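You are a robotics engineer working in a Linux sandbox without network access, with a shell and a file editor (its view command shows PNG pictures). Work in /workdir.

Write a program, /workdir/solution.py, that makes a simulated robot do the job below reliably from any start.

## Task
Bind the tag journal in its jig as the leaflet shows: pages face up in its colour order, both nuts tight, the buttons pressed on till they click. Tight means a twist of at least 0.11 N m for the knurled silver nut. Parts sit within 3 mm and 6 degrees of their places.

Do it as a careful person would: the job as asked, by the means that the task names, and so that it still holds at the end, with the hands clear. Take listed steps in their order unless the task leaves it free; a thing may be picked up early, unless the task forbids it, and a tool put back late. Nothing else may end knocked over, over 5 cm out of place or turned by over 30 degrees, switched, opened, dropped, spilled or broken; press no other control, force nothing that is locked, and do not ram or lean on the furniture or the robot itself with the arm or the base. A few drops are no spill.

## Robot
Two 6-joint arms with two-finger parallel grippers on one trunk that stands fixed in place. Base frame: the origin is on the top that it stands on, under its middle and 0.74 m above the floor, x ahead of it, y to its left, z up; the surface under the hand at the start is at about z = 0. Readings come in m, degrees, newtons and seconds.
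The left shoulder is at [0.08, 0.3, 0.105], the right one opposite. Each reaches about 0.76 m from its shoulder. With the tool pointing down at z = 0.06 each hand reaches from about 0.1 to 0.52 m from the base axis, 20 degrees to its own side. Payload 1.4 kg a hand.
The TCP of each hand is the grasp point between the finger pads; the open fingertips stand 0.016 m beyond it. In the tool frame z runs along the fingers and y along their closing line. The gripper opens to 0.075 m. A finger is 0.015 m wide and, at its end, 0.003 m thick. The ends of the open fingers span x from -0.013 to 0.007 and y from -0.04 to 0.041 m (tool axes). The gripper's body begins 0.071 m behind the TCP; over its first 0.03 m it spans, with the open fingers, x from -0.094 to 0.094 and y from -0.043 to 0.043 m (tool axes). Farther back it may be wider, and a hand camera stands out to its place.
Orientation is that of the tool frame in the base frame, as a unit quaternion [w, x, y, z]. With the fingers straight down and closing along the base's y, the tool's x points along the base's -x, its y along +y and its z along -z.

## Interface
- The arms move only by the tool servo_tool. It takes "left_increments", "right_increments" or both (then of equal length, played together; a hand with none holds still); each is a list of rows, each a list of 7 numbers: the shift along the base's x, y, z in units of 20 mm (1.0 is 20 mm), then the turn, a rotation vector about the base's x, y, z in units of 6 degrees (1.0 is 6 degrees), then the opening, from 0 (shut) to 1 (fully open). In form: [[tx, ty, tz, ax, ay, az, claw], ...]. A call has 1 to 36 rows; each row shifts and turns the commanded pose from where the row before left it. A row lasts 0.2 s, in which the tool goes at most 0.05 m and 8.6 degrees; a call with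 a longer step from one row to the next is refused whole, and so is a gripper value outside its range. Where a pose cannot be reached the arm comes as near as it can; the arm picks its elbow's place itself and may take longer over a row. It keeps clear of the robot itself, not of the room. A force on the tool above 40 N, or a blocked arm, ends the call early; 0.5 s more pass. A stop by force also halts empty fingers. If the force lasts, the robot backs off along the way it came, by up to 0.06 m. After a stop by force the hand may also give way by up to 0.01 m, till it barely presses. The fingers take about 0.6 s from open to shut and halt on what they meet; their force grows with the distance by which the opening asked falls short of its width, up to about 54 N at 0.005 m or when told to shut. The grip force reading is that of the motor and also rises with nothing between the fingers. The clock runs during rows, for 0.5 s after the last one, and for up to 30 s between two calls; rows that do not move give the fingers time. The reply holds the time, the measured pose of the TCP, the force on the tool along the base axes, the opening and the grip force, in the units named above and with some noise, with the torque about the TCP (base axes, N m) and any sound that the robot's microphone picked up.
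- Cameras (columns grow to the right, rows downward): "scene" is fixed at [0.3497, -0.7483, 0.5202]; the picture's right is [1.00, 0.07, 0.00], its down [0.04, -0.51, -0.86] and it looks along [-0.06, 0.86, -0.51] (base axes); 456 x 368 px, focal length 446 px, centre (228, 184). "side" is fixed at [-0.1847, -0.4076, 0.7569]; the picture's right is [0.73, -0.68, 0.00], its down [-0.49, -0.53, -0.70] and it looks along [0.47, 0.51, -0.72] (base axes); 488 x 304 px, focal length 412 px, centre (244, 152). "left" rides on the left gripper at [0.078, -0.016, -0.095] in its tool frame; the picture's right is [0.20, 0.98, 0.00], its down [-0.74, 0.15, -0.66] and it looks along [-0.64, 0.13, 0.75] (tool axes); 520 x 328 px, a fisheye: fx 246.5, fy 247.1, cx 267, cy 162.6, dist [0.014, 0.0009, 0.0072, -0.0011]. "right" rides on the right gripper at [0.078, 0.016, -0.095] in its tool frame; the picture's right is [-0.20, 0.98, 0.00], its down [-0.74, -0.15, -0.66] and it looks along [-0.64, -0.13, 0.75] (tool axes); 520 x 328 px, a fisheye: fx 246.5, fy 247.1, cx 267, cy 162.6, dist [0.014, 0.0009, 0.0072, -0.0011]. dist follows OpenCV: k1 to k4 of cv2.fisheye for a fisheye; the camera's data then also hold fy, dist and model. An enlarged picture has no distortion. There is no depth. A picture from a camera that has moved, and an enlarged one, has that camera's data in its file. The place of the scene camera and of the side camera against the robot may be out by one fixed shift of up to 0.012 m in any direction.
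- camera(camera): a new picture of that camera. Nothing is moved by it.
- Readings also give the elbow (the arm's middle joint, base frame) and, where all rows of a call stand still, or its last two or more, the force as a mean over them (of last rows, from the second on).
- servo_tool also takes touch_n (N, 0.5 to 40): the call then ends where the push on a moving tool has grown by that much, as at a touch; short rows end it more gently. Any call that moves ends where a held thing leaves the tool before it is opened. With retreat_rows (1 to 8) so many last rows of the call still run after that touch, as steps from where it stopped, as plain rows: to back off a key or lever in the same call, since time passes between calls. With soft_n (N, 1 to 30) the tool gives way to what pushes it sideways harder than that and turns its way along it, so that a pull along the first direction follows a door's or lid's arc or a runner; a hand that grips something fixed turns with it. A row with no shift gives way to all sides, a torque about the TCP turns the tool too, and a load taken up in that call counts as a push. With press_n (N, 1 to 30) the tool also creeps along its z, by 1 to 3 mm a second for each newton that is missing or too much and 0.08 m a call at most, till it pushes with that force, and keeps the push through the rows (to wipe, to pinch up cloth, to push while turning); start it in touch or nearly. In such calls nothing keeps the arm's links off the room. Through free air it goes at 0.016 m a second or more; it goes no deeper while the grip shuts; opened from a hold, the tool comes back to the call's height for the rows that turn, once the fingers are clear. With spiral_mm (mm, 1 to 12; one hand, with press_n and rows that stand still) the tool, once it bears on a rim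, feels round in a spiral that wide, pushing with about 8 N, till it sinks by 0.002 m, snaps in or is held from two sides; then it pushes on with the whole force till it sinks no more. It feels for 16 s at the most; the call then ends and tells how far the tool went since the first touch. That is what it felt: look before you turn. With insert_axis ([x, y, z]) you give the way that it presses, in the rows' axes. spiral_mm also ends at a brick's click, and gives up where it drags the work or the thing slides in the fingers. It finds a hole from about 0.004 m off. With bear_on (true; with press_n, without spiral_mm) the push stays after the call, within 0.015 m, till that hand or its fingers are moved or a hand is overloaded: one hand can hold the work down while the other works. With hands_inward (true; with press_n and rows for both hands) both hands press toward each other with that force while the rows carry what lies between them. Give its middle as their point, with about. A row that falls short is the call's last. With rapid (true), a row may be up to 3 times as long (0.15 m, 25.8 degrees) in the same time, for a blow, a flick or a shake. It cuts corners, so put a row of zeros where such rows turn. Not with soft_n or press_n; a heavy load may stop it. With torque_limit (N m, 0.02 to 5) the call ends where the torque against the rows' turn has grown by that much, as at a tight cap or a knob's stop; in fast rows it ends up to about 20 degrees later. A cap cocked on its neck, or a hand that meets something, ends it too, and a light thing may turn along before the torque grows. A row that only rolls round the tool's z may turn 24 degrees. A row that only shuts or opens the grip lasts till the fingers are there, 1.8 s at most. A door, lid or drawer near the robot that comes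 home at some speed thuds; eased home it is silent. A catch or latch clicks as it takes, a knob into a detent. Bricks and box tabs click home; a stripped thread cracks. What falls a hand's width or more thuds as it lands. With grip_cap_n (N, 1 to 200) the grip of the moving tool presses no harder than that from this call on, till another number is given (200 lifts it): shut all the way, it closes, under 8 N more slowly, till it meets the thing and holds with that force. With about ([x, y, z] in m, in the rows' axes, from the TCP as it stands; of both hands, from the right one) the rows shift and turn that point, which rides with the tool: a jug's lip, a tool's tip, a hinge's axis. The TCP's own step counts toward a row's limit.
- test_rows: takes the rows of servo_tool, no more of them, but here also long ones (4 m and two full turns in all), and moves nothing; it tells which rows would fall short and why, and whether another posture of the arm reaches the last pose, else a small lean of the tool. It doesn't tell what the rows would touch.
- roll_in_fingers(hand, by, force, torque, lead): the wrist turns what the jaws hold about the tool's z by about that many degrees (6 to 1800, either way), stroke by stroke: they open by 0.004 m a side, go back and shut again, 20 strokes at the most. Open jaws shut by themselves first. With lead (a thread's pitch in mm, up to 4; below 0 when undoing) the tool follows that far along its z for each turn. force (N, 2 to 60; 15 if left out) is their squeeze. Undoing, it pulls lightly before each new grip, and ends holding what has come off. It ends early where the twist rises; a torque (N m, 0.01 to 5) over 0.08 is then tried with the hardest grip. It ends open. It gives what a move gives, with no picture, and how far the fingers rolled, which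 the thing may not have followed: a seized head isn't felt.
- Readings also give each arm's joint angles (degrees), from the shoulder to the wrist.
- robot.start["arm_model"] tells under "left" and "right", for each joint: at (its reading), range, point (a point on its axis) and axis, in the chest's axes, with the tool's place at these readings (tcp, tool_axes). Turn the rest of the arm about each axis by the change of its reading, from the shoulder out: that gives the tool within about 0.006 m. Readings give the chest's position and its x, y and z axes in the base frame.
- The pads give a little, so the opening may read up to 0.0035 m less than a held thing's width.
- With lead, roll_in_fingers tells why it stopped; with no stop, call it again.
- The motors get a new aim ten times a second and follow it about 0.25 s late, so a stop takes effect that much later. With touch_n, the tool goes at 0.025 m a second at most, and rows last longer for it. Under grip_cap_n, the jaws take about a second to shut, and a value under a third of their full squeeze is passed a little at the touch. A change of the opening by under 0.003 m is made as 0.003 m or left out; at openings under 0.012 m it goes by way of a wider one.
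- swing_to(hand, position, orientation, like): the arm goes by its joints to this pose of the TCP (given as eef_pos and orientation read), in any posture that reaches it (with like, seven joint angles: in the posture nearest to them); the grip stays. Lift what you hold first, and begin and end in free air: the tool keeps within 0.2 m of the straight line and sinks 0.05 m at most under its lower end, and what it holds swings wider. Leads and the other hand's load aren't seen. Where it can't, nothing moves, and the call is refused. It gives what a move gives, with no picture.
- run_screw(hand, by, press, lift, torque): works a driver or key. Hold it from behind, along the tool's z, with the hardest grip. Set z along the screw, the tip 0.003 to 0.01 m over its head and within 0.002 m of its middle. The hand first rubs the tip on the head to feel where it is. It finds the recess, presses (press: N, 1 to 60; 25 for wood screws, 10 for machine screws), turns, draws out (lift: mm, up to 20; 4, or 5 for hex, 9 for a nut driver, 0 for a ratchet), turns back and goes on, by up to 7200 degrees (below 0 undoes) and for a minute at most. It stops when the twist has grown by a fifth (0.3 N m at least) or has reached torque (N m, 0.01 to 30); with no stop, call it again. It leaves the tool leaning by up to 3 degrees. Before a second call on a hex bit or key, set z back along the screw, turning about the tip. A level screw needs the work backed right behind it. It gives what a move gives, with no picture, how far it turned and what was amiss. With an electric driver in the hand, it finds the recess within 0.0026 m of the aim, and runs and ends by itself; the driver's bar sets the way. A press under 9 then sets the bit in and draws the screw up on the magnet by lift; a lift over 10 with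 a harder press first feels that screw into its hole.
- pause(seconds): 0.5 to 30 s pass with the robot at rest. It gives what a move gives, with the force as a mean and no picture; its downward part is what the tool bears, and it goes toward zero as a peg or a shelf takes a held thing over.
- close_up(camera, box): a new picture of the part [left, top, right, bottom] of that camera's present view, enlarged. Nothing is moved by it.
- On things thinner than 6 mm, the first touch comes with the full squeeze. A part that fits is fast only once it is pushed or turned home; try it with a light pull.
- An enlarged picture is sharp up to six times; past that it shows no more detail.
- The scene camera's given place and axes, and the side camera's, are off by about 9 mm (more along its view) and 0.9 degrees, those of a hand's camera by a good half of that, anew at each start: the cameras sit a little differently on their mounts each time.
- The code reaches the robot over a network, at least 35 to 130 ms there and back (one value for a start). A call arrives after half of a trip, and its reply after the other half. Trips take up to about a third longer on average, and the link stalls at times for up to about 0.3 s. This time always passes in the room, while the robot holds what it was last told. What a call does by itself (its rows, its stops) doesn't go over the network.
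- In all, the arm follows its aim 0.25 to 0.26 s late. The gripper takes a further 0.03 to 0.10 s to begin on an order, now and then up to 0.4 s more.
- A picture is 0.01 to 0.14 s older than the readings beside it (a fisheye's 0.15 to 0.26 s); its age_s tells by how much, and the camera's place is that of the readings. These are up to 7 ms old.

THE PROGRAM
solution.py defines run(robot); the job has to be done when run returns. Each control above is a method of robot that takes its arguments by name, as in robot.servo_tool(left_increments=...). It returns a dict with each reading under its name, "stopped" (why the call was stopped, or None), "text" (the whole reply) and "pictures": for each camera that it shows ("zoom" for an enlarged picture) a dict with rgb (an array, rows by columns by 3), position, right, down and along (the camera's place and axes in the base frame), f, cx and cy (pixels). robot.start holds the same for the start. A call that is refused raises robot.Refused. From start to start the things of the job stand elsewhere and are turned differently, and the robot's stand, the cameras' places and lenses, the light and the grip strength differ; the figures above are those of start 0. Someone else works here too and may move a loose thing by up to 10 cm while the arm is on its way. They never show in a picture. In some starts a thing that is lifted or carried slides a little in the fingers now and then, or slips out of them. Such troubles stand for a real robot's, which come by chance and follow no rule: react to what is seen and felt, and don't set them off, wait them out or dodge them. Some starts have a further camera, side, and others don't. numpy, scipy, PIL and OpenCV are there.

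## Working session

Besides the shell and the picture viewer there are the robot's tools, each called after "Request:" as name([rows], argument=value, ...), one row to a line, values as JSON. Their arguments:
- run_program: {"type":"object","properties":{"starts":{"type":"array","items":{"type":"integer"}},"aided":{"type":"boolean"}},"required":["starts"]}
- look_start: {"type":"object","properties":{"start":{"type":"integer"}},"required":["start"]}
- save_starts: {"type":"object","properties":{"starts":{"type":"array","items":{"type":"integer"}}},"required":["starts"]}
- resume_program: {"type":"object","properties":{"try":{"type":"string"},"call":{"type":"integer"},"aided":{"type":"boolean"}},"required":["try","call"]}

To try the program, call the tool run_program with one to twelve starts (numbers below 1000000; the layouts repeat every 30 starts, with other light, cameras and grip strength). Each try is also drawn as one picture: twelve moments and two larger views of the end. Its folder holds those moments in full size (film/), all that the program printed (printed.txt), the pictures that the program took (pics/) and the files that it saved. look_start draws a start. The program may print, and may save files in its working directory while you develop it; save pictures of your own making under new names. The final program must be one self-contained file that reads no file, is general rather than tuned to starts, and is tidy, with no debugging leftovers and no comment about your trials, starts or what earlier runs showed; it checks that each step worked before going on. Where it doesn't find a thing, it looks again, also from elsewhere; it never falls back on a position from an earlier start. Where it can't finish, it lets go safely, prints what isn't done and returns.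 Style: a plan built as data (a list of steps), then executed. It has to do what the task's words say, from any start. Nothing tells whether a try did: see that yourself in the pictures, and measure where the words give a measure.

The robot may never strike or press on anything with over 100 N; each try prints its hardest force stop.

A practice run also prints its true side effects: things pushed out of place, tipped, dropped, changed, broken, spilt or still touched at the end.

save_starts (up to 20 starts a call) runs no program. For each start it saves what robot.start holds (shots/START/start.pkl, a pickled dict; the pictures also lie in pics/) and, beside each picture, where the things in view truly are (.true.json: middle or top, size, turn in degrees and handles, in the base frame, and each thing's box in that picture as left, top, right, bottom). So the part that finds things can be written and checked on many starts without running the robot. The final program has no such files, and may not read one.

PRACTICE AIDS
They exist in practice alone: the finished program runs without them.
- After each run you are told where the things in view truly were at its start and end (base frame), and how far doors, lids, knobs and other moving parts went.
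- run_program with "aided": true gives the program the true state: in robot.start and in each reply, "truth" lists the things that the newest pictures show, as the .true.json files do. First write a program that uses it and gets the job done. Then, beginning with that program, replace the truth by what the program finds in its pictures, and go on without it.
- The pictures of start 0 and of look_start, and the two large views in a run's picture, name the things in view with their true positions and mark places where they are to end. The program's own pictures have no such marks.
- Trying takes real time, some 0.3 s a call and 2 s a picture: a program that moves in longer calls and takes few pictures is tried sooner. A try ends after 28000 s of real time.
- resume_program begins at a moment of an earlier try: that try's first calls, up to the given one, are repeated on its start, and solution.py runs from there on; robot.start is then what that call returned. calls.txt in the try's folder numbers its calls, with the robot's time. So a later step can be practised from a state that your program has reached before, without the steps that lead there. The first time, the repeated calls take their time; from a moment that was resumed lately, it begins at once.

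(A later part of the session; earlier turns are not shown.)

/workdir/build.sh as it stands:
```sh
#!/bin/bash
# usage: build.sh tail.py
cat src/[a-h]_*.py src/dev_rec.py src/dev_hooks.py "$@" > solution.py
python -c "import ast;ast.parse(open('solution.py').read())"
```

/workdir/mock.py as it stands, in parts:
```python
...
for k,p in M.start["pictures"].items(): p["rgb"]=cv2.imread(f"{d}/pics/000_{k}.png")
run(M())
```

```bash
cd /workdir && sed -i 's/^run(M())/for k,p in M.start["pictures"].items(): p["rgb"]=cv2.imread(f"{d}\/pics\/000_{k}.png")\nrun(M())/' mock.py && python mock.py runs/029_start102 && grep -v ' obs ' /tmp/trace.txt | cut -c1-130 | (sed -n '1,26p'); echo ...; grep -v ' obs ' /tmp/trace.txt | cut -c1-130 | tail -16; cat /tmp/off31.txt
```

```text
undone []
[0] STEP run the first nut down
[1]    servo r 8 tool [332.6 -13.1  98.0] lag [-1.1 -1.1 -0.2] F [-1 -1 -2] Mz 0.07 op 25.8 0.1 
[2]    servo r 3 tool [332.6 -13.1  98.0] lag [-0.5 -0.5 -0.1] F [-1 -1 -2] Mz 0.07 op 29.0 0.1 
[4]    servo r 9 tool [334.1 -11.4  79.3] lag [0.5 0.5 0.1] F [-1 -1 -2] Mz 0.07 op 29.0 0.1 
[6]    servo r 6 tool [333.8 -11.7  76.3] lag [0.3 0.3 0.1] F [-1 -1 -2] Mz 0.07 op 29.0 0.1 
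[7]    servo r 5 200 tool [333.8 -11.7  76.3] lag [0.1 0.1 0.0] F [-1 -1 -2] Mz 0.07 op 15.5 0.1 
[8]    servo r 5 tool [333.8 -12.0  75.2] lag [0.1 0.1 0.0] F [-1 -1 -2] Mz 0.07 op 15.5 0.1 
[9]    servo r 25 0.11 tool [333.6 -11.8  75.2] lag [0.1 0.1 0.0] F [-1 -1 -2] Mz 0.07 op 15.5 0.1 
[10]    servo r 3 tool [333.6 -11.8  75.2] lag [0.1 0.1 0.0] F [-1 -1 -2] Mz 0.07 op 29.0 0.1 
[12]    servo r 30 tool [333.6 -11.8  80.2] lag [0.1 0.1 0.0] F [-1 -1 -2] Mz 0.07 op 29.0 0.1 
[14]    servo r 7 tool [333.5 -11.8  76.2] lag [0.1 0.1 0.0] F [-1 -1 -2] Mz 0.07 op 29.0 0.1 
[15]    servo r 5 200 tool [333.5 -11.8  76.2] lag [0.0 0.0 0.0] F [-1 -1 -2] Mz 0.07 op 15.5 0.1 
[16]    servo r 5 tool [333.5 -11.9  75.2] lag [0.0 0.0 0.0] F [-1 -1 -2] Mz 0.07 op 15.5 0.1 
[17]    servo r 25 0.11 tool [333.5 -11.9  75.2] lag [0.0 0.0 0.0] F [-1 -1 -2] Mz 0.07 op 15.5 0.1 
[18]    servo r 3 tool [333.5 -11.9  75.2] lag [0.0 0.0 0.0] F [-1 -1 -2] Mz 0.07 op 29.0 0.1 
[20]    servo r 30 tool [333.5 -11.9  80.2] lag [0.0 0.0 0.0] F [-1 -1 -2] Mz 0.07 op 29.0 0.1 
[22]    servo r 7 tool [333.5 -11.9  76.2] lag [0.0 0.0 0.0] F [-1 -1 -2] Mz 0.07 op 29.0 0.1 
[23]    servo r 5 200 tool [333.5 -11.9  76.2] lag [0.0 0.0 0.0] F [-1 -1 -2] Mz 0.07 op 15.5 0.1 
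[24]    servo r 5 tool [333.5 -11.9  75.2] lag [0.0 0.0 0.0] F [-1 -1 -2] Mz 0.07 op 15.5 0.1 
[25]    servo r 25 0.11 tool [333.5 -11.9  75.2] lag [0.0 0.0 0.0] F [-1 -1 -2] Mz 0.07 op 15.5 0.1 
[26]    servo r 3 tool [333.5 -11.9  75.2] lag [0.0 0.0 0.0] F [-1 -1 -2] Mz 0.07 op 29.0 0.1 
[28]    servo r 30 tool [333.5 -11.9  80.2] lag [0.0 0.0 0.0] F [-1 -1 -2] Mz 0.07 op 29.0 0.1 
[30]    servo r 7 tool [333.5 -11.9  76.2] lag [0.0 0.0 0.0] F [-1 -1 -2] Mz 0.07 op 29.0 0.1 
[31]    servo r 5 200 tool [333.5 -11.9  76.2] lag [0.0 0.0 0.0] F [-1 -1 -2] Mz 0.07 op 15.5 0.1 
[32]    servo r 5 tool [333.5 -11.9  75.2] lag [0.0 0.0 0.0] F [-1 -1 -2] Mz 0.07 op 15.5 0.1 
[33]    servo r 25 0.11 tool [333.5 -11.9  75.2] lag [0.0 0.0 0.0] F [-1 -1 -2] Mz 0.07 op 15.5 0.1 
...
[86]    servo r 7 tool [333.5 -11.9  76.2] lag [0.0 0.0 0.0] F [-1 -1 -2] Mz 0.07 op 29.0 0.1 
[87]    servo r 5 200 tool [333.5 -11.9  76.2] lag [0.0 0.0 0.0] F [-1 -1 -2] Mz 0.07 op 15.5 0.1 
[88]    servo r 5 tool [333.5 -11.9  75.2] lag [0.0 0.0 0.0] F [-1 -1 -2] Mz 0.07 op 15.5 0.1 
[89]    servo r 25 0.11 tool [333.5 -11.9  75.2] lag [0.0 0.0 0.0] F [-1 -1 -2] Mz 0.3 op 15.5 0.1 
[90]    servo r 4 tool [333.5 -11.9  75.2] lag [0.0 0.0 0.0] F [-1 -1 -2] Mz 0.3 op 15.5 0.1 
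[91]    servo r 3 tool [333.5 -11.9  75.2] lag [0.0 0.0 0.0] F [-1 -1 -2] Mz 0.07 op 29.0 0.1 
[92]    servo r 7 tool [333.5 -11.9 100.2] lag [0.0 0.0 0.0] F [-1 -1 -2] Mz 0.07 op 29.0 0.1 
[92] STATE 686 (17, 'run the first nut down')
[92] STEP take the hands away
[93]    servo l 7 tool [270.3 459.2 124.7] lag [ 0.3  1.1 -0.4] F [0 1 0] Mz 0.07 op 66.4 0.0 
[94]    servo r 7 tool [333.5 -11.9 100.2] lag [0.0 0.0 0.0] F [-1 -1 -2] Mz 0.07 op 29.0 0.1 
[95]    servo l 3 tool [270.3 459.2 124.7] lag [ 0.2  0.6 -0.2] F [0 1 0] Mz 0.07 op 75.0 0.0 
[97]    servo r 37 tool [ 270.0 -460.0  125.0] lag [0.0 0.0 0.0] F [-1 -1 -2] Mz 0.07 op 29.0 0.1 
[98]    servo r 3 tool [ 270.0 -460.0  125.0] lag [0.0 0.0 0.0] F [-1 -1 -2] Mz 0.07 op 75.0 0.1 
[98] PRINT undone []
[98] cpu 5
56 60
```

```bash
cd /workdir && ./build.sh && rm -rf old/src_030 && cp -r src old/src_030
```

```text
(no output)
```

Request:
run_program(starts=[134,138,139,140,142,144,145,147,149,150,105,102], aided=true)

```text
start 134: the program ran to its end; ended at 1809 s after 975 calls; force stops 0; side effects: none; picture: runs/030_start134/film.png
truly, at the start (base frame, m): black tag page middle [0.243, 0.395, 0.02], turned -90.0 degrees; brown spacer strip middle [0.233, 0.28, 0.019], turned -90.0 degrees; pink tag page middle [0.338, -0.095, 0.02], turned -90.0 degrees; brown spacer strip middle [0.233, 0.224, 0.019], turned -90.0 degrees; cream tag page middle [0.433, 0.245, 0.02], turned -90.0 degrees; brown spacer strip middle [0.233, 0.168, 0.019], turned -90.0 degrees; teal tag page middle [0.338, 0.395, 0.02], turned -90.0 degrees; brown spacer strip middle [0.233, 0.112, 0.019], turned -90.0 degrees; yellow tag page middle [0.338, 0.245, 0.02], turned -90.0 degrees; brown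 spacer strip middle [0.233, 0.056, 0.019], turned -90.0 degrees; purple tag page middle [0.433, 0.395, 0.02], turned -90.0 degrees; brown spacer strip middle [0.233, 0.0, 0.019], turned -90.0 degrees; red front cover middle [0.433, -0.095, 0.022], turned -90.0 degrees; brass binding bar middle [0.233, -0.08, 0.019], turned -90.0 degrees; knurled silver nut middle [0.119, -0.124, 0.006], turned 109.0 degrees; knurled silver nut middle [0.273, -0.244, 0.015], turned -116.0 degrees
truly, at the end (base frame, m): black tag page middle [0.349, 0.079, 0.016], turned -90.0 degrees; brown spacer strip middle [0.348, 0.133, 0.017], turned -89.0 degrees; pink tag page middle [0.348, 0.079, 0.021], turned -90.0 degrees; brown spacer strip middle [0.348, 0.133, 0.022], turned -89.0 degrees; cream tag page middle [0.349, 0.079, 0.027], turned -90.0 degrees; brown spacer strip middle [0.349, 0.133, 0.027], turned -90.0 degrees; teal tag page middle [0.349, 0.079, 0.032], turned -89.0 degrees; brown spacer strip middle [0.348, 0.132, 0.033], turned -90.0 degrees; yellow tag page middle [0.349, 0.079, 0.037], turned -90.0 degrees; brown spacer strip middle [0.348, 0.132, 0.038], turned -90.0 degrees; purple tag page middle [0.348, 0.079, 0.043], turned -90.0 degrees; brown spacer strip middle [0.348, 0.133, 0.043], turned -90.0 degrees; red front cover middle [0.348, 0.08, 0.05], turned -90.0 degrees; brass binding bar middle [0.347, 0.134, 0.05], turned -90.0 degrees; knurled silver nut middle [0.33, 0.133, 0.057], turned 35.0 degrees; knurled silver nut middle [0.366, 0.133, 0.057], turned 106.0 degrees
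thread the black page on the posts: the left arm did not get where it was to go
The journal is bound.

start 138: the program ran to its end; ended at 1757 s after 1012 calls; force stops 0; side effects: none; picture: runs/030_start138/film.png
truly, at the start (base frame, m): black tag page middle [0.243, 0.395, 0.02], turned -90.0 degrees; brown spacer strip middle [0.233, 0.28, 0.019], turned -90.0 degrees; pink tag page middle [0.338, -0.095, 0.02], turned -90.0 degrees; brown spacer strip middle [0.233, 0.224, 0.019], turned -90.0 degrees; cream tag page middle [0.433, 0.245, 0.02], turned -90.0 degrees; brown spacer strip middle [0.233, 0.168, 0.019], turned -90.0 degrees; teal tag page middle [0.338, 0.395, 0.02], turned -90.0 degrees; brown spacer strip middle [0.233, 0.112, 0.019], turned -90.0 degrees; yellow tag page middle [0.338, 0.245, 0.02], turned -90.0 degrees; brown spacer strip middle [0.233, 0.056, 0.019], turned -90.0 degrees; purple tag page middle [0.433, 0.395, 0.02], turned -90.0 degrees; brown spacer strip middle [0.233, 0.0, 0.019], turned -90.0 degrees; red front cover middle [0.433, -0.095, 0.022], turned -90.0 degrees; brass binding bar middle [0.233, -0.08, 0.019], turned -90.0 degrees; knurled silver nut middle [0.205, -0.04, 0.015], turned 40.0 degrees; large cream button middle [0.445, -0.292, 0.014], turned -155.0 degrees
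truly, at the end (base frame, m): black tag page middle [0.349, 0.08, 0.016], turned -90.0 degrees; brown spacer strip middle [0.349, 0.133, 0.017], turned -90.0 degrees; pink tag page middle [0.349, 0.08, 0.021], turned -90.0 degrees; brown spacer strip middle [0.349, 0.134, 0.022], turned -90.0 degrees; cream tag page middle [0.349, 0.08, 0.027], turned -90.0 degrees; brown spacer strip middle [0.349, 0.133, 0.027], turned -89.0 degrees; teal tag page middle [0.349, 0.08, 0.032], turned -89.0 degrees; brown spacer strip middle [0.349, 0.133, 0.033], turned -90.0 degrees; yellow tag page middle [0.349, 0.08, 0.037], turned -90.0 degrees; brown spacer strip middle [0.349, 0.133, 0.038], turned -90.0 degrees; purple tag page middle [0.349, 0.08, 0.043], turned -90.0 degrees; brown spacer strip middle [0.349, 0.133, 0.043], turned -90.0 degrees; red front cover middle [0.348, 0.081, 0.05], turned -90.0 degrees; brass binding bar middle [0.348, 0.135, 0.05], turned -90.0 degrees; knurled silver nut middle [0.367, 0.134, 0.057], turned 22.0 degrees; knurled silver nut middle [0.331, 0.134, 0.057], turned 114.0 degrees
thread the black page on the posts: the left arm did not get where it was to go
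thread the spacer on the posts: the spacer slipped out of the fingers
thread the red cover on the posts: the red cover sticks on the posts
thread the brass bar on the posts: the brass bar slipped out of the fingers
The journal is bound.

start 139: the program ran to its end; ended at 1616 s after 881 calls; force stops 0; side effects: none; picture: runs/030_start139/film.png
truly, at the start (base frame, m): black tag page middle [0.243, 0.295, 0.02], turned -90.0 degrees; brown spacer strip middle [0.233, 0.18, 0.019], turned -90.0 degrees; pink tag page middle [0.338, -0.195, 0.02], turned -90.0 degrees; brown spacer strip middle [0.233, 0.124, 0.019], turned -90.0 degrees; cream tag page middle [0.433, 0.145, 0.02], turned -90.0 degrees; brown spacer strip middle [0.233, 0.068, 0.019], turned -90.0 degrees; teal tag page middle [0.338, 0.295, 0.02], turned -90.0 degrees; brown spacer strip middle [0.233, 0.012, 0.019], turned -90.0 degrees; yellow tag page middle [0.338, 0.145, 0.02], turned -90.0 degrees; brown spacer strip middle [0.233, -0.044, 0.019], turned -90.0 degrees; purple tag page middle [0.433, 0.295, 0.02], turned -90.0 degrees; brown spacer strip middle [0.233, -0.1, 0.019], turned -90.0 degrees; red front cover middle [0.433, -0.195, 0.022], turned -90.0 degrees; brass binding bar middle [0.233, -0.18, 0.019], turned -90.0 degrees; knurled silver nut middle [0.14, -0.22, 0.006], turned -60.0 degrees; knurled silver nut middle [0.196, -0.24, 0.015], turned -9.0 degrees
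truly, at the end (base frame, m): black tag page middle [0.348, -0.019, 0.016], turned -89.0 degrees; brown spacer strip middle [0.348, 0.033, 0.017], turned -90.0 degrees; pink tag page middle [0.347, -0.02, 0.021], turned -91.0 degrees; brown spacer strip middle [0.348, 0.034, 0.022], turned -90.0 degrees; cream tag page middle [0.348, -0.019, 0.027], turned -90.0 degrees; brown spacer strip middle [0.348, 0.033, 0.027], turned -90.0 degrees; teal tag page middle [0.348, -0.02, 0.032], turned -90.0 degrees; brown spacer strip middle [0.348, 0.033, 0.033], turned -90.0 degrees; yellow tag page middle [0.348, -0.02, 0.037], turned -90.0 degrees; brown spacer strip middle [0.349, 0.033, 0.038], turned -90.0 degrees; purple tag page middle [0.348, -0.02, 0.043], turned -90.0 degrees; brown spacer strip middle [0.348, 0.033, 0.043], turned -90.0 degrees; red front cover middle [0.347, -0.019, 0.05], turned -91.0 degrees; brass binding bar middle [0.348, 0.035, 0.05], turned -90.0 degrees; knurled silver nut middle [0.33, 0.034, 0.057], turned 84.0 degrees; large cream button middle [0.346, -0.058, 0.055], turned -151.0 degrees
thread the black page on the posts: the fingers did not close on the black page
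thread the black page on the posts: the black page does not sit in the fingers as it should
thread the black page on the posts: the black page slipped out of the fingers
The journal is bound.

start 140: the program ran to its end; ended at 1386 s after 690 calls; force stops 0; side effects: none; picture: runs/030_start140/film.png
truly, at the start (base frame, m): black tag page middle [0.243, 0.195, 0.02], turned -90.0 degrees; brown spacer strip middle [0.233, 0.08, 0.019], turned -90.0 degrees; pink tag page middle [0.338, -0.295, 0.02], turned -90.0 degrees; brown spacer strip middle [0.233, 0.024, 0.019], turned -90.0 degrees; cream tag page middle [0.433, 0.045, 0.02], turned -90.0 degrees; brown spacer strip middle [0.233, -0.032, 0.019], turned -90.0 degrees; teal tag page middle [0.338, 0.195, 0.02], turned -90.0 degrees; brown spacer strip middle [0.233, -0.088, 0.019], turned -90.0 degrees; yellow tag page middle [0.338, 0.045, 0.02], turned -90.0 degrees; brown spacer strip middle [0.233, -0.144, 0.019], turned -90.0 degrees; purple tag page middle [0.433, 0.195, 0.02], turned -90.0 degrees; brown spacer strip middle [0.233, -0.2, 0.019], turned -90.0 degrees; red front cover middle [0.433, -0.295, 0.022], turned -90.0 degrees; brass binding bar middle [0.233, -0.28, 0.019], turned -90.0 degrees; knurled silver nut middle [0.226, -0.511, 0.015], turned 147.0 degrees; knurled silver nut middle [0.164, -0.502, 0.006], turned 49.0 degrees
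truly, at the end (base frame, m): black tag page middle [0.349, -0.119, 0.016], turned -90.0 degrees; brown spacer strip middle [0.349, -0.066, 0.017], turned -90.0 degrees; pink tag page middle [0.349, -0.119, 0.021], turned -90.0 degrees; brown spacer strip middle [0.233, 0.024, 0.019], turned -90.0 degrees; cream tag page middle [0.348, -0.119, 0.026], turned -90.0 degrees; brown spacer strip middle [0.348, -0.066, 0.022], turned -90.0 degrees; teal tag page middle [0.349, -0.119, 0.032], turned -90.0 degrees; brown spacer strip middle [0.349, -0.066, 0.027], turned -89.0 degrees; yellow tag page middle [0.348, -0.119, 0.037], turned -90.0 degrees; brown spacer strip middle [0.348, -0.065, 0.033], turned -90.0 degrees; purple tag page middle [0.348, -0.119, 0.043], turned -90.0 degrees; brown spacer strip middle [0.348, -0.066, 0.038], turned -90.0 degrees; red front cover middle [0.349, -0.12, 0.051], turned -90.0 degrees; brass binding bar middle [0.348, -0.066, 0.044], turned -90.0 degrees; knurled silver nut middle [0.226, -0.511, 0.015], turned 147.0 degrees; knurled silver nut middle [0.164, -0.502, 0.006], turned 49.0 degrees
thread the purple page on the posts: the purple page sticks on the posts
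thread the purple page on the posts: the purple page does not sit in the fingers as it should
thread the purple page on the posts: the purple page slipped out of the fingers
  File "solution.py", line 2045, in dev_run
    try: body(rec)
         ~~~~^^^^^
  File "solution.py", line 1945, in run
    undone = list(itertools.dropwhile(binder.achieves, PLAN))
  File "solution.py", line 1995, in g
    try: r = f(self, *a, **k)
             ~^^^^^^^^^^^^^^^
  File "solution.py", line 1921, in achieves
    step.action(self, *step.arguments)
    ~~~~~~~~~~~^^^^^^^^^^^^^^^^^^^^^^^
  File "solution.py", line 1805, in thread
    thing = self.scout.find(name)
  File "solution.py", line 2041, in _find2
    except Trouble as e: raise RuntimeError(f'DEV ABORT {e}')
                         ^^^^^^^^^^^^^^^^^^^^^^^^^^^^^^^^^^^^
RuntimeError: DEV ABORT no brass bar is to be seen

start 142: the program ran to its end; ended at 1709 s after 890 calls; force stops 0; side effects: none; picture: runs/030_start142/film.png
truly, at the start (base frame, m): black tag page middle [0.243, 0.295, 0.02], turned -90.0 degrees; brown spacer strip middle [0.233, 0.18, 0.019], turned -90.0 degrees; pink tag page middle [0.338, -0.195, 0.02], turned -90.0 degrees; brown spacer strip middle [0.233, 0.124, 0.019], turned -90.0 degrees; cream tag page middle [0.433, 0.145, 0.02], turned -90.0 degrees; brown spacer strip middle [0.233, 0.068, 0.019], turned -90.0 degrees; teal tag page middle [0.338, 0.295, 0.02], turned -90.0 degrees; brown spacer strip middle [0.233, 0.012, 0.019], turned -90.0 degrees; yellow tag page middle [0.338, 0.145, 0.02], turned -90.0 degrees; brown spacer strip middle [0.233, -0.044, 0.019], turned -90.0 degrees; purple tag page middle [0.433, 0.295, 0.02], turned -90.0 degrees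; brown spacer strip middle [0.233, -0.1, 0.019], turned -90.0 degrees; red front cover middle [0.433, -0.195, 0.022], turned -90.0 degrees; brass binding bar middle [0.233, -0.18, 0.019], turned -90.0 degrees; knurled silver nut middle [0.274, -0.396, 0.015], turned 83.0 degrees; knurled silver nut middle [0.119, -0.095, 0.006], turned 95.0 degrees
truly, at the end (base frame, m): black tag page middle [0.349, -0.021, 0.016], turned -90.0 degrees; brown spacer strip middle [0.349, 0.033, 0.017], turned -90.0 degrees; pink tag page middle [0.349, -0.021, 0.021], turned -90.0 degrees; brown spacer strip middle [0.349, 0.033, 0.022], turned -90.0 degrees; cream tag page middle [0.348, -0.021, 0.027], turned -90.0 degrees; brown spacer strip middle [0.349, 0.033, 0.027], turned -90.0 degrees; teal tag page middle [0.349, -0.021, 0.032], turned -90.0 degrees; brown spacer strip middle [0.349, 0.033, 0.033], turned -90.0 degrees; yellow tag page middle [0.349, -0.021, 0.037], turned -90.0 degrees; brown spacer strip middle [0.349, 0.032, 0.038], turned -90.0 degrees; purple tag page middle [0.349, -0.021, 0.043], turned -90.0 degrees; brown spacer strip middle [0.349, 0.033, 0.043], turned -91.0 degrees; red front cover middle [0.348, -0.02, 0.05], turned -91.0 degrees; brass binding bar middle [0.349, 0.034, 0.05], turned -91.0 degrees; knurled silver nut middle [0.367, 0.033, 0.057], turned -18.0 degrees; knurled silver nut middle [0.331, 0.034, 0.057], turned -23.0 degrees
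thread the purple page on the posts: the purple page slipped out of the fingers
The journal is bound.

start 144: the program ran to its end; ended at 586 s after 308 calls; force stops 0; side effects: none; picture: runs/030_start144/film.png
truly, at the start (base frame, m): black tag page middle [0.243, 0.295, 0.02], turned -90.0 degrees; brown spacer strip middle [0.233, 0.18, 0.019], turned -90.0 degrees; pink tag page middle [0.338, -0.195, 0.02], turned -90.0 degrees; brown spacer strip middle [0.233, 0.124, 0.019], turned -90.0 degrees; cream tag page middle [0.433, 0.145, 0.02], turned -90.0 degrees; brown spacer strip middle [0.233, 0.068, 0.019], turned -90.0 degrees; teal tag page middle [0.338, 0.295, 0.02], turned -90.0 degrees; brown spacer strip middle [0.233, 0.012, 0.019], turned -90.0 degrees; yellow tag page middle [0.338, 0.145, 0.02], turned -90.0 degrees; brown spacer strip middle [0.233, -0.044, 0.019], turned -90.0 degrees; purple tag page middle [0.433, 0.295, 0.02], turned -90.0 degrees; brown spacer strip middle [0.233, -0.1, 0.019], turned -90.0 degrees; red front cover middle [0.433, -0.195, 0.022], turned -90.0 degrees; brass binding bar middle [0.233, -0.18, 0.019], turned -90.0 degrees; knurled silver nut middle [0.288, -0.377, 0.015], turned -43.0 degrees; knurled silver nut middle [0.169, -0.196, 0.006], turned 171.0 degrees
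truly, at the end (base frame, m): black tag page middle [0.349, -0.019, 0.016], turned -90.0 degrees; brown spacer strip middle [0.352, 0.022, 0.017], turned -91.0 degrees; pink tag page middle [0.338, -0.195, 0.02], turned -90.0 degrees; brown spacer strip middle [0.352, 0.023, 0.02], turned -91.0 degrees; cream tag page middle [0.433, 0.145, 0.02], turned -90.0 degrees; brown spacer strip middle [0.352, 0.023, 0.023], turned -91.0 degrees; teal tag page middle [0.338, 0.295, 0.02], turned -90.0 degrees; brown spacer strip middle [0.352, 0.023, 0.026], turned -91.0 degrees; yellow tag page middle [0.338, 0.145, 0.02], turned -90.0 degrees; brown spacer strip middle [0.233, -0.044, 0.019], turned -90.0 degrees; purple tag page middle [0.433, 0.295, 0.02], turned -90.0 degrees; brown spacer strip middle [0.233, -0.1, 0.019], turned -90.0 degrees; red front cover middle [0.433, -0.195, 0.022], turned -90.0 degrees; brass binding bar middle [0.233, -0.18, 0.019], turned -90.0 degrees; knurled silver nut middle [0.288, -0.377, 0.015], turned -44.0 degrees; knurled silver nut middle [0.169, -0.196, 0.006], turned 171.0 degrees
thread the spacer on the posts: the spacer is not seen in its place
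thread the spacer on the posts: the spacer is not seen in its place
thread the spacer on the posts: the spacer is not seen in its place
thread the spacer on the posts: the spacer is not seen in its place
thread the spacer on the posts: the spacer is not seen in its place
Not done: thread the spacer on the posts; thread the pink page on the posts; thread the spacer on the posts; thread the cream page on the posts; thread the spacer on the posts; thread the teal page on the posts; thread the spacer on the posts; thread the yellow page on the posts; thread the spacer on the posts; thread the purple page on the posts; thread the spacer on the posts; thread the red cover on the posts; thread the brass bar on the posts; set on the first nut; run the first nut down; set on the second nut; tighten the second nut; tighten the first nut; make sure of the second nut; press on the teal button; press on the cream button

start 145: the program ran to its end; ended at 1562 s after 855 calls; force stops 0; side effects: none; picture: runs/030_start145/film.png
truly, at the start (base frame, m): black tag page middle [0.243, 0.395, 0.02], turned -90.0 degrees; brown spacer strip middle [0.233, 0.28, 0.019], turned -90.0 degrees; pink tag page middle [0.338, -0.095, 0.02], turned -90.0 degrees; brown spacer strip middle [0.233, 0.224, 0.019], turned -90.0 degrees; cream tag page middle [0.433, 0.245, 0.02], turned -90.0 degrees; brown spacer strip middle [0.233, 0.168, 0.019], turned -90.0 degrees; teal tag page middle [0.338, 0.395, 0.02], turned -90.0 degrees; brown spacer strip middle [0.233, 0.112, 0.019], turned -90.0 degrees; yellow tag page middle [0.338, 0.245, 0.02], turned -90.0 degrees; brown spacer strip middle [0.233, 0.056, 0.019], turned -90.0 degrees; purple tag page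 middle [0.433, 0.395, 0.02], turned -90.0 degrees; brown spacer strip middle [0.233, 0.0, 0.019], turned -90.0 degrees; red front cover middle [0.433, -0.095, 0.022], turned -90.0 degrees; brass binding bar middle [0.233, -0.08, 0.019], turned -90.0 degrees; knurled silver nut middle [0.1, 0.088, 0.006], turned 76.0 degrees; knurled silver nut middle [0.234, -0.037, 0.015], turned -137.0 degrees
truly, at the end (base frame, m): black tag page middle [0.348, 0.08, 0.016], turned -91.0 degrees; brown spacer strip middle [0.349, 0.133, 0.017], turned -91.0 degrees; pink tag page middle [0.348, 0.08, 0.021], turned -91.0 degrees; brown spacer strip middle [0.349, 0.134, 0.022], turned -91.0 degrees; cream tag page middle [0.349, 0.079, 0.027], turned -90.0 degrees; brown spacer strip middle [0.349, 0.133, 0.027], turned -90.0 degrees; teal tag page middle [0.349, 0.08, 0.032], turned -90.0 degrees; brown spacer strip middle [0.349, 0.133, 0.033], turned -90.0 degrees; yellow tag page middle [0.349, 0.079, 0.037], turned -91.0 degrees; brown spacer strip middle [0.349, 0.133, 0.038], turned -90.0 degrees; purple tag page middle [0.348, 0.079, 0.043], turned -91.0 degrees; brown spacer strip middle [0.349, 0.133, 0.043], turned -90.0 degrees; red front cover middle [0.348, 0.081, 0.05], turned -90.0 degrees; brass binding bar middle [0.348, 0.134, 0.05], turned -91.0 degrees; knurled silver nut middle [0.331, 0.134, 0.057], turned 95.0 degrees; knurled silver nut middle [0.367, 0.133, 0.057], turned -98.0 degrees
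The journal is bound.

start 147: the program ran to its end; ended at 1766 s after 868 calls; force stops 0; side effects: none; picture: runs/030_start147/film.png
truly, at the start (base frame, m): black tag page middle [0.243, 0.195, 0.02], turned -90.0 degrees; brown spacer strip middle [0.233, 0.08, 0.019], turned -90.0 degrees; pink tag page middle [0.338, -0.295, 0.02], turned -90.0 degrees; brown spacer strip middle [0.233, 0.024, 0.019], turned -90.0 degrees; cream tag page middle [0.433, 0.045, 0.02], turned -90.0 degrees; brown spacer strip middle [0.233, -0.032, 0.019], turned -90.0 degrees; teal tag page middle [0.338, 0.195, 0.02], turned -90.0 degrees; brown spacer strip middle [0.233, -0.088, 0.019], turned -90.0 degrees; yellow tag page middle [0.338, 0.045, 0.02], turned -90.0 degrees; brown spacer strip middle [0.233, -0.144, 0.019], turned -90.0 degrees; purple tag page middle [0.433, 0.195, 0.02], turned -90.0 degrees; brown spacer strip middle [0.233, -0.2, 0.019], turned -90.0 degrees; red front cover middle [0.433, -0.295, 0.022], turned -90.0 degrees; brass binding bar middle [0.233, -0.28, 0.019], turned -90.0 degrees; knurled silver nut middle [0.163, -0.219, 0.006], turned -66.0 degrees; knurled silver nut middle [0.189, -0.337, 0.015], turned -112.0 degrees
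truly, at the end (base frame, m): black tag page middle [0.347, -0.12, 0.016], turned -91.0 degrees; brown spacer strip middle [0.349, -0.067, 0.017], turned -91.0 degrees; pink tag page middle [0.348, -0.121, 0.021], turned -91.0 degrees; brown spacer strip middle [0.349, -0.067, 0.022], turned -91.0 degrees; cream tag page middle [0.348, -0.121, 0.027], turned -90.0 degrees; brown spacer strip middle [0.349, -0.067, 0.027], turned -91.0 degrees; teal tag page middle [0.348, -0.121, 0.032], turned -91.0 degrees; brown spacer strip middle [0.348, -0.067, 0.033], turned -91.0 degrees; yellow tag page middle [0.348, -0.121, 0.037], turned -91.0 degrees; brown spacer strip middle [0.349, -0.068, 0.038], turned -90.0 degrees; purple tag page middle [0.349, -0.121, 0.043], turned -90.0 degrees; brown spacer strip middle [0.348, -0.067, 0.043], turned -90.0 degrees; red front cover middle [0.348, -0.12, 0.05], turned -90.0 degrees; brass binding bar middle [0.348, -0.066, 0.05], turned -91.0 degrees; knurled silver nut middle [0.331, -0.066, 0.057], turned 80.0 degrees; knurled silver nut middle [0.367, -0.067, 0.057], turned -88.0 degrees
The journal is bound.

start 149: the program ran to its end; ended at 1741 s after 889 calls; force stops 0; side effects: none; picture: runs/030_start149/film.png
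truly, at the start (base frame, m): black tag page middle [0.243, 0.295, 0.02], turned -90.0 degrees; brown spacer strip middle [0.233, 0.18, 0.019], turned -90.0 degrees; pink tag page middle [0.338, -0.195, 0.02], turned -90.0 degrees; brown spacer strip middle [0.233, 0.124, 0.019], turned -90.0 degrees; cream tag page middle [0.433, 0.145, 0.02], turned -90.0 degrees; brown spacer strip middle [0.233, 0.068, 0.019], turned -90.0 degrees; teal tag page middle [0.338, 0.295, 0.02], turned -90.0 degrees; brown spacer strip middle [0.233, 0.012, 0.019], turned -90.0 degrees; yellow tag page middle [0.338, 0.145, 0.02], turned -90.0 degrees; brown spacer strip middle [0.233, -0.044, 0.019], turned -90.0 degrees; purple tag page middle [0.433, 0.295, 0.02], turned -90.0 degrees; brown spacer strip middle [0.233, -0.1, 0.019], turned -90.0 degrees; red front cover middle [0.433, -0.195, 0.022], turned -90.0 degrees; brass binding bar middle [0.233, -0.18, 0.019], turned -90.0 degrees; knurled silver nut middle [0.272, -0.143, 0.015], turned 46.0 degrees; large cream button middle [0.475, -0.371, 0.014], turned -164.0 degrees
truly, at the end (base frame, m): black tag page middle [0.35, -0.019, 0.016], turned -88.0 degrees; brown spacer strip middle [0.348, 0.034, 0.017], turned -89.0 degrees; pink tag page middle [0.347, -0.02, 0.021], turned -90.0 degrees; brown spacer strip middle [0.349, 0.034, 0.022], turned -90.0 degrees; cream tag page middle [0.348, -0.019, 0.027], turned -90.0 degrees; brown spacer strip middle [0.348, 0.034, 0.027], turned -90.0 degrees; teal tag page middle [0.348, -0.02, 0.032], turned -90.0 degrees; brown spacer strip middle [0.349, 0.034, 0.032], turned -90.0 degrees; yellow tag page middle [0.348, -0.02, 0.037], turned -90.0 degrees; brown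 spacer strip middle [0.348, 0.034, 0.037], turned -90.0 degrees; purple tag page middle [0.348, -0.02, 0.043], turned -90.0 degrees; brown spacer strip middle [0.348, 0.034, 0.042], turned -90.0 degrees; red front cover middle [0.348, -0.018, 0.05], turned -90.0 degrees; brass binding bar middle [0.348, 0.035, 0.05], turned -90.0 degrees; knurled silver nut middle [0.366, 0.035, 0.057], turned -5.0 degrees; knurled silver nut middle [0.33, 0.034, 0.057], turned 170.0 degrees
The journal is bound.

start 150: the program ran to its end; ended at 1644 s after 886 calls; force stops 0; side effects: none; picture: runs/030_start150/film.png
truly, at the start (base frame, m): black tag page middle [0.243, 0.295, 0.02], turned -90.0 degrees; brown spacer strip middle [0.233, 0.18, 0.019], turned -90.0 degrees; pink tag page middle [0.338, -0.195, 0.02], turned -90.0 degrees; brown spacer strip middle [0.233, 0.124, 0.019], turned -90.0 degrees; cream tag page middle [0.433, 0.145, 0.02], turned -90.0 degrees; brown spacer strip middle [0.233, 0.068, 0.019], turned -90.0 degrees; teal tag page middle [0.338, 0.295, 0.02], turned -90.0 degrees; brown spacer strip middle [0.233, 0.012, 0.019], turned -90.0 degrees; yellow tag page middle [0.338, 0.145, 0.02], turned -90.0 degrees; brown spacer strip middle [0.233, -0.044, 0.019], turned -90.0 degrees; purple tag page middle [0.433, 0.295, 0.02], turned -90.0 degrees; brown spacer strip middle [0.233, -0.1, 0.019], turned -90.0 degrees; red front cover middle [0.433, -0.195, 0.022], turned -90.0 degrees; brass binding bar middle [0.233, -0.18, 0.019], turned -90.0 degrees; knurled silver nut middle [0.11, 0.001, 0.006], turned 85.0 degrees; knurled silver nut middle [0.065, -0.1, 0.006], turned 15.0 degrees
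truly, at the end (base frame, m): black tag page middle [0.348, -0.02, 0.016], turned -90.0 degrees; brown spacer strip middle [0.348, 0.033, 0.017], turned -90.0 degrees; pink tag page middle [0.348, -0.019, 0.021], turned -90.0 degrees; brown spacer strip middle [0.349, 0.033, 0.022], turned -90.0 degrees; cream tag page middle [0.349, -0.02, 0.027], turned -90.0 degrees; brown spacer strip middle [0.348, 0.033, 0.027], turned -90.0 degrees; teal tag page middle [0.348, -0.02, 0.032], turned -90.0 degrees; brown spacer strip middle [0.349, 0.033, 0.033], turned -90.0 degrees; yellow tag page middle [0.349, -0.02, 0.037], turned -90.0 degrees; brown spacer strip middle [0.349, 0.033, 0.038], turned -90.0 degrees; purple tag page middle [0.348, -0.02, 0.043], turned -90.0 degrees; brown spacer strip middle [0.348, 0.033, 0.043], turned -91.0 degrees; red front cover middle [0.347, -0.019, 0.05], turned -91.0 degrees; brass binding bar middle [0.348, 0.035, 0.05], turned -91.0 degrees; knurled silver nut middle [0.33, 0.034, 0.057], turned 37.0 degrees; knurled silver nut middle [0.366, 0.034, 0.057], turned -86.0 degrees
The journal is bound.

start 105: the program ran to its end; ended at 1600 s after 835 calls; force stops 0; side effects: none; picture: runs/030_start105/film.png
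truly, at the start (base frame, m): black tag page middle [0.243, 0.295, 0.02], turned -90.0 degrees; brown spacer strip middle [0.233, 0.18, 0.019], turned -90.0 degrees; pink tag page middle [0.338, -0.195, 0.02], turned -90.0 degrees; brown spacer strip middle [0.233, 0.124, 0.019], turned -90.0 degrees; cream tag page middle [0.433, 0.145, 0.02], turned -90.0 degrees; brown spacer strip middle [0.233, 0.068, 0.019], turned -90.0 degrees; teal tag page middle [0.338, 0.295, 0.02], turned -90.0 degrees; brown spacer strip middle [0.233, 0.012, 0.019], turned -90.0 degrees; yellow tag page middle [0.338, 0.145, 0.02], turned -90.0 degrees; brown spacer strip middle [0.233, -0.044, 0.019], turned -90.0 degrees; purple tag page middle [0.433, 0.295, 0.02], turned -90.0 degrees; brown spacer strip middle [0.233, -0.1, 0.019], turned -90.0 degrees; red front cover middle [0.433, -0.195, 0.022], turned -90.0 degrees; brass binding bar middle [0.233, -0.18, 0.019], turned -90.0 degrees; knurled silver nut middle [0.292, -0.334, 0.015], turned 45.0 degrees; knurled silver nut middle [0.203, -0.139, 0.015], turned -107.0 degrees
truly, at the end (base frame, m): black tag page middle [0.349, -0.02, 0.016], turned -90.0 degrees; brown spacer strip middle [0.348, 0.033, 0.017], turned -90.0 degrees; pink tag page middle [0.348, -0.021, 0.021], turned -90.0 degrees; brown spacer strip middle [0.348, 0.033, 0.022], turned -89.0 degrees; cream tag page middle [0.348, -0.021, 0.027], turned -90.0 degrees; brown spacer strip middle [0.349, 0.033, 0.027], turned -90.0 degrees; teal tag page middle [0.349, -0.02, 0.032], turned -90.0 degrees; brown spacer strip middle [0.349, 0.032, 0.033], turned -90.0 degrees; yellow tag page middle [0.349, -0.021, 0.037], turned -90.0 degrees; brown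 spacer strip middle [0.349, 0.032, 0.038], turned -91.0 degrees; purple tag page middle [0.348, -0.021, 0.043], turned -91.0 degrees; brown spacer strip middle [0.348, 0.032, 0.043], turned -91.0 degrees; red front cover middle [0.348, -0.02, 0.05], turned -91.0 degrees; brass binding bar middle [0.348, 0.034, 0.05], turned -91.0 degrees; knurled silver nut middle [0.367, 0.033, 0.057], turned 153.0 degrees; knurled silver nut middle [0.331, 0.033, 0.057], turned 86.0 degrees
The journal is bound.

start 102: the program ran to its end; ended at 1616 s after 863 calls; force stops 0; side effects: none; picture: runs/030_start102/film.png
truly, at the start (base frame, m): black tag page middle [0.243, 0.245, 0.02], turned -90.0 degrees; brown spacer strip middle [0.233, 0.13, 0.019], turned -90.0 degrees; pink tag page middle [0.338, -0.245, 0.02], turned -90.0 degrees; brown spacer strip middle [0.233, 0.074, 0.019], turned -90.0 degrees; cream tag page middle [0.433, 0.095, 0.02], turned -90.0 degrees; brown spacer strip middle [0.233, 0.018, 0.019], turned -90.0 degrees; teal tag page middle [0.338, 0.245, 0.02], turned -90.0 degrees; brown spacer strip middle [0.233, -0.038, 0.019], turned -90.0 degrees; yellow tag page middle [0.338, 0.095, 0.02], turned -90.0 degrees; brown spacer strip middle [0.233, -0.094, 0.019], turned -90.0 degrees; purple tag page middle [0.433, 0.245, 0.02], turned -90.0 degrees; brown spacer strip middle [0.233, -0.15, 0.019], turned -90.0 degrees; red front cover middle [0.433, -0.245, 0.022], turned -90.0 degrees; brass binding bar middle [0.233, -0.23, 0.019], turned -90.0 degrees; knurled silver nut middle [0.146, -0.164, 0.006], turned 141.0 degrees; knurled silver nut middle [0.257, -0.19, 0.015], turned -71.0 degrees
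truly, at the end (base frame, m): black tag page middle [0.348, -0.071, 0.016], turned -91.0 degrees; brown spacer strip middle [0.349, -0.018, 0.017], turned -90.0 degrees; pink tag page middle [0.348, -0.071, 0.021], turned -90.0 degrees; brown spacer strip middle [0.349, -0.017, 0.022], turned -90.0 degrees; cream tag page middle [0.348, -0.071, 0.027], turned -91.0 degrees; brown spacer strip middle [0.348, -0.017, 0.027], turned -90.0 degrees; teal tag page middle [0.348, -0.071, 0.032], turned -90.0 degrees; brown spacer strip middle [0.348, -0.018, 0.033], turned -90.0 degrees; yellow tag page middle [0.348, -0.071, 0.037], turned -90.0 degrees; brown spacer strip middle [0.349, -0.018, 0.038], turned -90.0 degrees; purple tag page middle [0.348, -0.071, 0.043], turned -91.0 degrees; brown spacer strip middle [0.348, -0.017, 0.043], turned -90.0 degrees; red front cover middle [0.348, -0.07, 0.05], turned -90.0 degrees; brass binding bar middle [0.348, -0.016, 0.05], turned -90.0 degrees; knurled silver nut middle [0.33, -0.017, 0.057], turned -163.0 degrees; large cream button middle [0.348, -0.109, 0.055], turned -135.0 degrees
The journal is bound.
```

```bash
cd /workdir && ./tr.py 030:144 -g 'STEP|PRINT|SEATED|SINKS|WAY' -w 150 | head -20; ./tr.py 030:140 -g 'identify (spacer|brass|None)' -w 130 | head -50
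```

```text
[0] STEP find the parts
[56] STEP thread the black page on the posts
[57] WAY black page [229.8 294.8 20.1] [-0.1 0.2 57.0] left cost 14 z [0.1 -0.2 -57.0] x [0.0 1.0] op 74 
[81] SINKS black page True from [-0.2 -0.1 2.6] to [-0.2 0.8 -6.5]
[86] SEATED black page [0.1 1.0 2.6 0.6 -0.3 0.2]
[86] STEP thread the spacer on the posts
[86] WAY spacer [217.1 178.1 18.5] [0.0 0.1 57.0] left cost 10 z [-0.0 -0.1 -57.0] x [0.0 1.0] op 74 
[110] SINKS spacer True from [0.8 -0.2 3.8] to [0.0 0.3 -5.2]
[118] PRINT thread the spacer on the posts: the spacer is not seen in its place
[125] WAY spacer [219.0 13.9 25.9] [-3.8 -3.1 56.8] left cost 15 z [3.8 3.1 -56.8] x [-0.0 1.0] op 74 
[129] WAY spacer [216.5 121.8 18.5] [0.0 0.0 57.0] left cost 8 z [-0.0 -0.0 -57.0] x [0.0 1.0] op 74 
[151] SINKS spacer True from [-0.4 -0.6 5.1] to [0.6 0.2 -3.9]
[163] PRINT thread the spacer on the posts: the spacer is not seen in its place
[170] WAY spacer [219.5 14.2 26.1] [-3.4 -2.9 56.8] left cost 14 z [3.4 2.9 -56.8] x [-0.0 1.0] op 74 
[174] WAY spacer [215.7 65.8 18.5] [0.0 0.0 57.0] left cost 8 z [-0.0 -0.0 -57.0] x [0.0 1.0] op 74 
[196] SINKS spacer True from [-0.0 -0.9 3.1] to [-0.9 0.9 -4.9]
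[206] PRINT thread the spacer on the posts: the spacer is not seen in its place
[213] WAY spacer [219.3 14.2 26.1] [-3.5 -2.9 56.8] left cost 14 z [3.5 2.9 -56.8] x [-0.0 1.0] op 74 
[217] WAY spacer [214.9 10.3 18.7] [-0.0 0.1 57.0] left cost 93 z [0.0 -0.1 -57.0] x [0.0 1.0] op 74 
[239] SINKS spacer True from [-0.2 -0.2 2.6] to [-0.6 -0.5 -4.7]
[7] identify None [435.1 186.1 6.5] [0.58, 0.53, 0.48] 
[8] identify None [435.1 212.1 6.5] [0.57, 0.54, 0.51] 
[9] identify None [401.1 238.1 6.5] [0.69, 0.54, 0.48] 
[10] identify None [401.1 206.1 6.5] [0.67, 0.64, 0.55] 
[11] identify None [385.1 276.1 6.5] [0.61, 0.59, 0.55] 
[16] identify spacer [240.7 97.4 13.2] [1.0, 1.0, 1.0] T[-9,-19,0] y-90 t0
[17] identify None [462.7 180.9 6.5] [0.69, 0.65, 0.65] 
[18] identify None [272.7 -11.1 6.5] [0.72, 0.64, 0.59] 
[19] identify None [426.7 172.9 6.5] [0.65, 0.58, 0.56] 
[20] identify None [444.7 190.9 6.5] [0.68, 0.63, 0.62] 
[21] identify None [408.7 48.9 6.5] [0.62, 0.56, 0.52] 
[24] identify spacer [243.2 -15.3 14.7] [1.0, 1.0, 1.0] T[-11,-18,0] y-90 t0
[25] identify spacer [245.2 -72.6 12.8] [1.0, 1.0, 1.0] T[-12,-18,0] y-90 t0
[26] identify spacer [246.7 -130.3 12.7] [0.98, 0.98, 0.98] T[-14,-18,1] y-90 t0
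[27] identify spacer [248.1 -188.4 12.2] [0.92, 0.92, 0.92] T[-15,-18,1] y-90 t0
[30] identify None [107.6 251.7 6.5] [0.46, 0.45, 0.44] 
[31] identify None [191.6 281.7 6.5] [0.63, 0.45, 0.45] 
[32] identify None [105.6 333.7 6.5] [0.55, 0.48, 0.46] 
[35] identify None [195.3 285.1 6.5] [0.64, 0.52, 0.5] 
[40] identify None [438.5 -235.4 16.5] [0.76] 
[42] identify spacer [236.4 -273.2 15.2] [1.0, 1.0, 1.0] T[-4,74,0] y-90 t0
[43] identify None [241.9 -99.0 6.5] [0.51, 0.5, 0.48] 
[46] identify None [262.9 28.4 6.5] [0.63, 0.56, 0.56] 
[47] identify None [242.9 14.4 6.5] [0.68, 0.66, 0.65] 
[50] identify None [236.7 28.2 15.0] [1.0] 
[51] identify None [261.1 30.4 6.5] [0.58, 0.51, 0.51] 
[52] identify None [213.1 32.4 6.5] [0.62, 0.58, 0.54] 
[55] identify None [237.3 29.0 12.5] [0.99] 
[56] identify None [213.3 27.5 6.5] [0.54, 0.54, 0.54] 
[77] identify None [232.0 27.8 14.0] [0.98] 
[107] identify None [234.2 24.7 13.8] [0.98] 
[108] identify None [230.6 34.9 24.3] [0.99] 
[111] identify None [235.6 23.2 13.0] [0.96] 
[112] identify None [228.5 34.9 23.9] [0.95] 
[115] identify None [235.2 24.9 13.3] [0.95] 
[601] identify None [348.1 -62.1 50.6] [0.69, 0.66, 0.66] 
[622] identify None [234.0 25.8 13.3] [0.98, 0.98, 0.96] 
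[623] identify None [230.7 35.4 23.2] [0.98, 0.98, 0.86] 
[626] identify None [234.9 24.4 13.5] [0.96, 0.96, 0.96] 
[627] identify None [227.9 35.5 23.7] [0.96, 0.93, 0.71] 
[628] identify None [223.5 41.7 29.6] [0.96, 0.82, 0.67] 
[629] identify None [219.1 54.6 41.6] [0.97, 0.62, 0.6] 
[632] identify None [236.0 25.1 13.4] [0.95, 0.95, 0.95] 
[633] identify None [227.2 33.9 22.1] [0.95, 0.95, 0.95] 
[634] identify None [218.0 42.2 30.7] [0.95, 0.84, 0.71] 
[646] identify None [348.1 -62.1 50.6] [0.68, 0.65, 0.65] 
[649] identify None [348.1 -62.1 50.6] [0.57, 0.53, 0.52] 
[650] identify None [232.9 28.6 14.7] [1.0, 1.0, 1.0] 
[653] identify None [235.8 30.9 12.3] [0.99, 0.69, 0.66] 
[654] identify None [222.6 15.7 30.2] [0.88, 0.63, 0.63] 
```

```bash
cd /workdir && ./show.py 030:140 16 24 27 42 50 55 -raw -s 0.5 -c 3 && cp pics/m.png pics/a.png; ./tr.py 030:144 0..120 -g 'jig|posts|SEATED|SINKS|identify (sp|br|bl)|^\[(8[4-6]|11[0-9])\]' -w 170
```

```text
[7] identify spacer [233.7 176.9 12.6] [1.0, 1.0, 0.99] T[-2,1,2] y-90 t0
[15] obs l jig True q96 sh0.95 chi0 [-0.0 0.0 -0.0 -0.0 -0.0 -0.0] at [334.5 38.1 13.0] L 
[15] identify jig [334.8 35.2 11.1] [0.96, 0.96] 
[17] identify spacer [218.8 127.7 13.5] [1.0, 1.0, 1.0] T[13,-5,0] y-90 t0
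[18] identify spacer [218.5 70.7 12.8] [1.0, 1.0, 1.0] T[13,-5,0] y-90 t0
[22] wide l jig True q95 sh0.95 chi4 [-1.0 -1.1 -1.8 -0.2 0.2 0.2] at [333.2 35.3 12.9] L 
[24] identify spacer [218.1 13.2 14.8] [1.0, 1.0, 1.0] T[14,-2,0] y-90 t0
[25] identify spacer [217.7 -43.6 13.4] [1.0, 1.0, 1.0] T[15,-2,0] y-90 t0
[26] identify brass bar [216.9 -184.5 11.9] [0.97, 0.97, 0.57] T[15,-2,0] y-90 t0
[30] identify black page [230.5 353.7 16.1] [0.81, 0.81] T[12,-5,0] y-90 t0
[31] identify spacer [222.5 -101.7 12.5] [0.96, 0.96] T[12,-2,1] y-90 t0
[48] wide r jig True q91 sh1.00 chi5 [-1.9 4.5 1.0 0.9 0.1 0.1] at [332.5 32.2 12.9] L 
[51] wide r jig True q86 sh0.79 chi1 [0.2 0.5 -0.6 0.1 0.1 -0.1] at [331.3 31.3 12.8] L 
[56] STEP thread the black page on the posts
[71] obs l jig True q96 sh0.53 chi1 [-0.3 -0.6 0.0 -0.1 0.0 -0.1] at [330.1 29.9 12.8] L 
[71] obs l posts True q79 sh1.00 chi1 [0.0 -0.0 -0.5 0.0 -0.1 -0.2] at [330.1 30.1 12.8] 
[73] obs l jig True q96 sh0.40 chi8 [1.2 1.0 0.4 0.1 -0.2 0.1] at [330.1 30.1 12.8] L 
[73] obs l posts True q80 sh0.77 chi1 [0.2 0.2 0.2 -0.0 -0.0 -0.0] at [330.2 30.2 12.8] 
[75] obs l jig True q96 sh0.39 chi2 [-0.4 -0.2 0.0 -0.1 0.1 -0.0] at [330.1 30.1 12.8] L 
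[75] obs l posts True q77 sh0.63 chi1 [-0.2 -0.1 -0.0 0.0 -0.0 -0.0] at [330.1 30.2 12.8] 
[77] obs l jig True q96 sh0.40 chi1 [0.0 -0.1 0.1 -0.1 -0.0 -0.0] at [330.1 30.1 12.8] L 
[77] obs l posts True q84 sh0.62 chi1 [0.0 -0.2 -0.2 -0.0 -0.1 -0.0] at [330.1 30.2 12.8] 
[81] SINKS black page True from [-0.2 -0.1 2.6] to [-0.2 0.8 -6.5]
[84] servo l 3 tool [331.2 29.2 31.5] lag [0.6 0.1 1.7] F [-2 2 1] Mz 0.0 op 66.4 0.1
[85] servo l 7 tool [332.1 28.6 55.6] lag [0.8 -0.6 -0.8] F [0 0 -2] Mz 0.06 op 66.4 0.1
[86] obs l black page True q69/70/82 sh0.88 chi9/4/0 [0.1 1.0 2.6 0.6 -0.3 0.2] at [330.2 31.2 15.3] T[19,1,-1] y-90 t0
[86] SEATED black page [0.1 1.0 2.6 0.6 -0.3 0.2]
[86] STATE 86 (2, 'thread the black page on the posts')
[86] STEP thread the spacer on the posts
[86] WAY spacer [217.1 178.1 18.5] [0.0 0.1 57.0] left cost 10 z [-0.0 -0.1 -57.0] x [0.0 1.0] op 74 
[100] obs l jig True q96 sh0.68 chi2 [-0.4 -0.7 -0.1 -0.0 0.0 -0.1] at [330.2 29.9 12.8] L 
[100] obs l posts True q81 sh0.95 chi3 [0.2 -0.2 0.7 0.0 -0.1 -0.4] at [330.4 29.5 12.8] 
[102] obs l jig True q96 sh0.53 chi13 [1.4 1.1 0.2 0.1 -0.2 0.2] at [330.2 30.0 12.8] L 
[102] obs l posts True q77 sh0.76 chi3 [0.2 0.5 0.6 -0.0 0.0 0.0] at [330.4 29.7 12.8] 
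[104] obs l jig True q96 sh0.53 chi2 [0.2 0.3 0.1 -0.0 -0.0 0.1] at [330.2 30.0 12.8] L 
[104] obs l posts True q73 sh0.67 chi1 [0.0 0.3 0.4 -0.0 0.0 -0.0] at [330.4 29.8 12.8] 
[106] obs l jig True q96 sh0.54 chi4 [-0.4 0.0 -0.4 -0.1 0.1 -0.1] at [330.1 30.1 12.8] L 
[106] obs l posts True q79 sh0.61 chi1 [-0.2 0.1 0.1 -0.0 0.0 -0.0] at [330.4 29.8 12.8] 
[110] servo l 5 tool [330.6 29.4 71.3] lag [-1.4 0.4 1.3] F [2 -3 1] Mz 0.04 op 55.4 23.2
[110] SINKS spacer True from [0.8 -0.2 3.8] to [0.0 0.3 -5.2]
[111] servo l 3 tool [329.4 29.8 61.2] lag [-1.3 0.5 0.2] F [4 -5 1] Mz 0.02 op 55.4 23.4
[112] servo l 10 tool [329.9 28.7 34.2] lag [-0.9 -0.5 2.0] F [0 0 2] Mz 0.0 op 55.4 23.3
[113] servo l 3 tool [330.3 28.4 32.6] lag [-0.5 -0.9 0.3] F [-2 3 0] Mz 0.01 op 66.5 0.0
[114] servo l 7 tool [330.4 28.2 55.6] lag [-0.1 -0.3 -2.0] F [0 0 -2] Mz -0.01 op 66.5 0.0
[115] obs l spacer None
[116] servo l 6 tool [331.7 27.2 81.9] lag [1.2 -1.0 1.4] F [-1 2 -2] Mz -0.01 op 66.5 0.2
[117] obs l spacer None
[118] servo l 7 tool [332.4 27.4 108.7] lag [0.7 0.1 2.0] F [-1 2 -1] Mz -0.01 op 66.5 0.1
[118] TROUBLE in _confirm the spacer is not seen in its place
[118] PRINT thread the spacer on the posts: the spacer is not seen in its place
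[119] servo l 7 tool [331.6 27.6 109.0] lag [-0.8 0.2 0.3] F [3 -3 1] Mz -0.01 op 66.5 0.1
```

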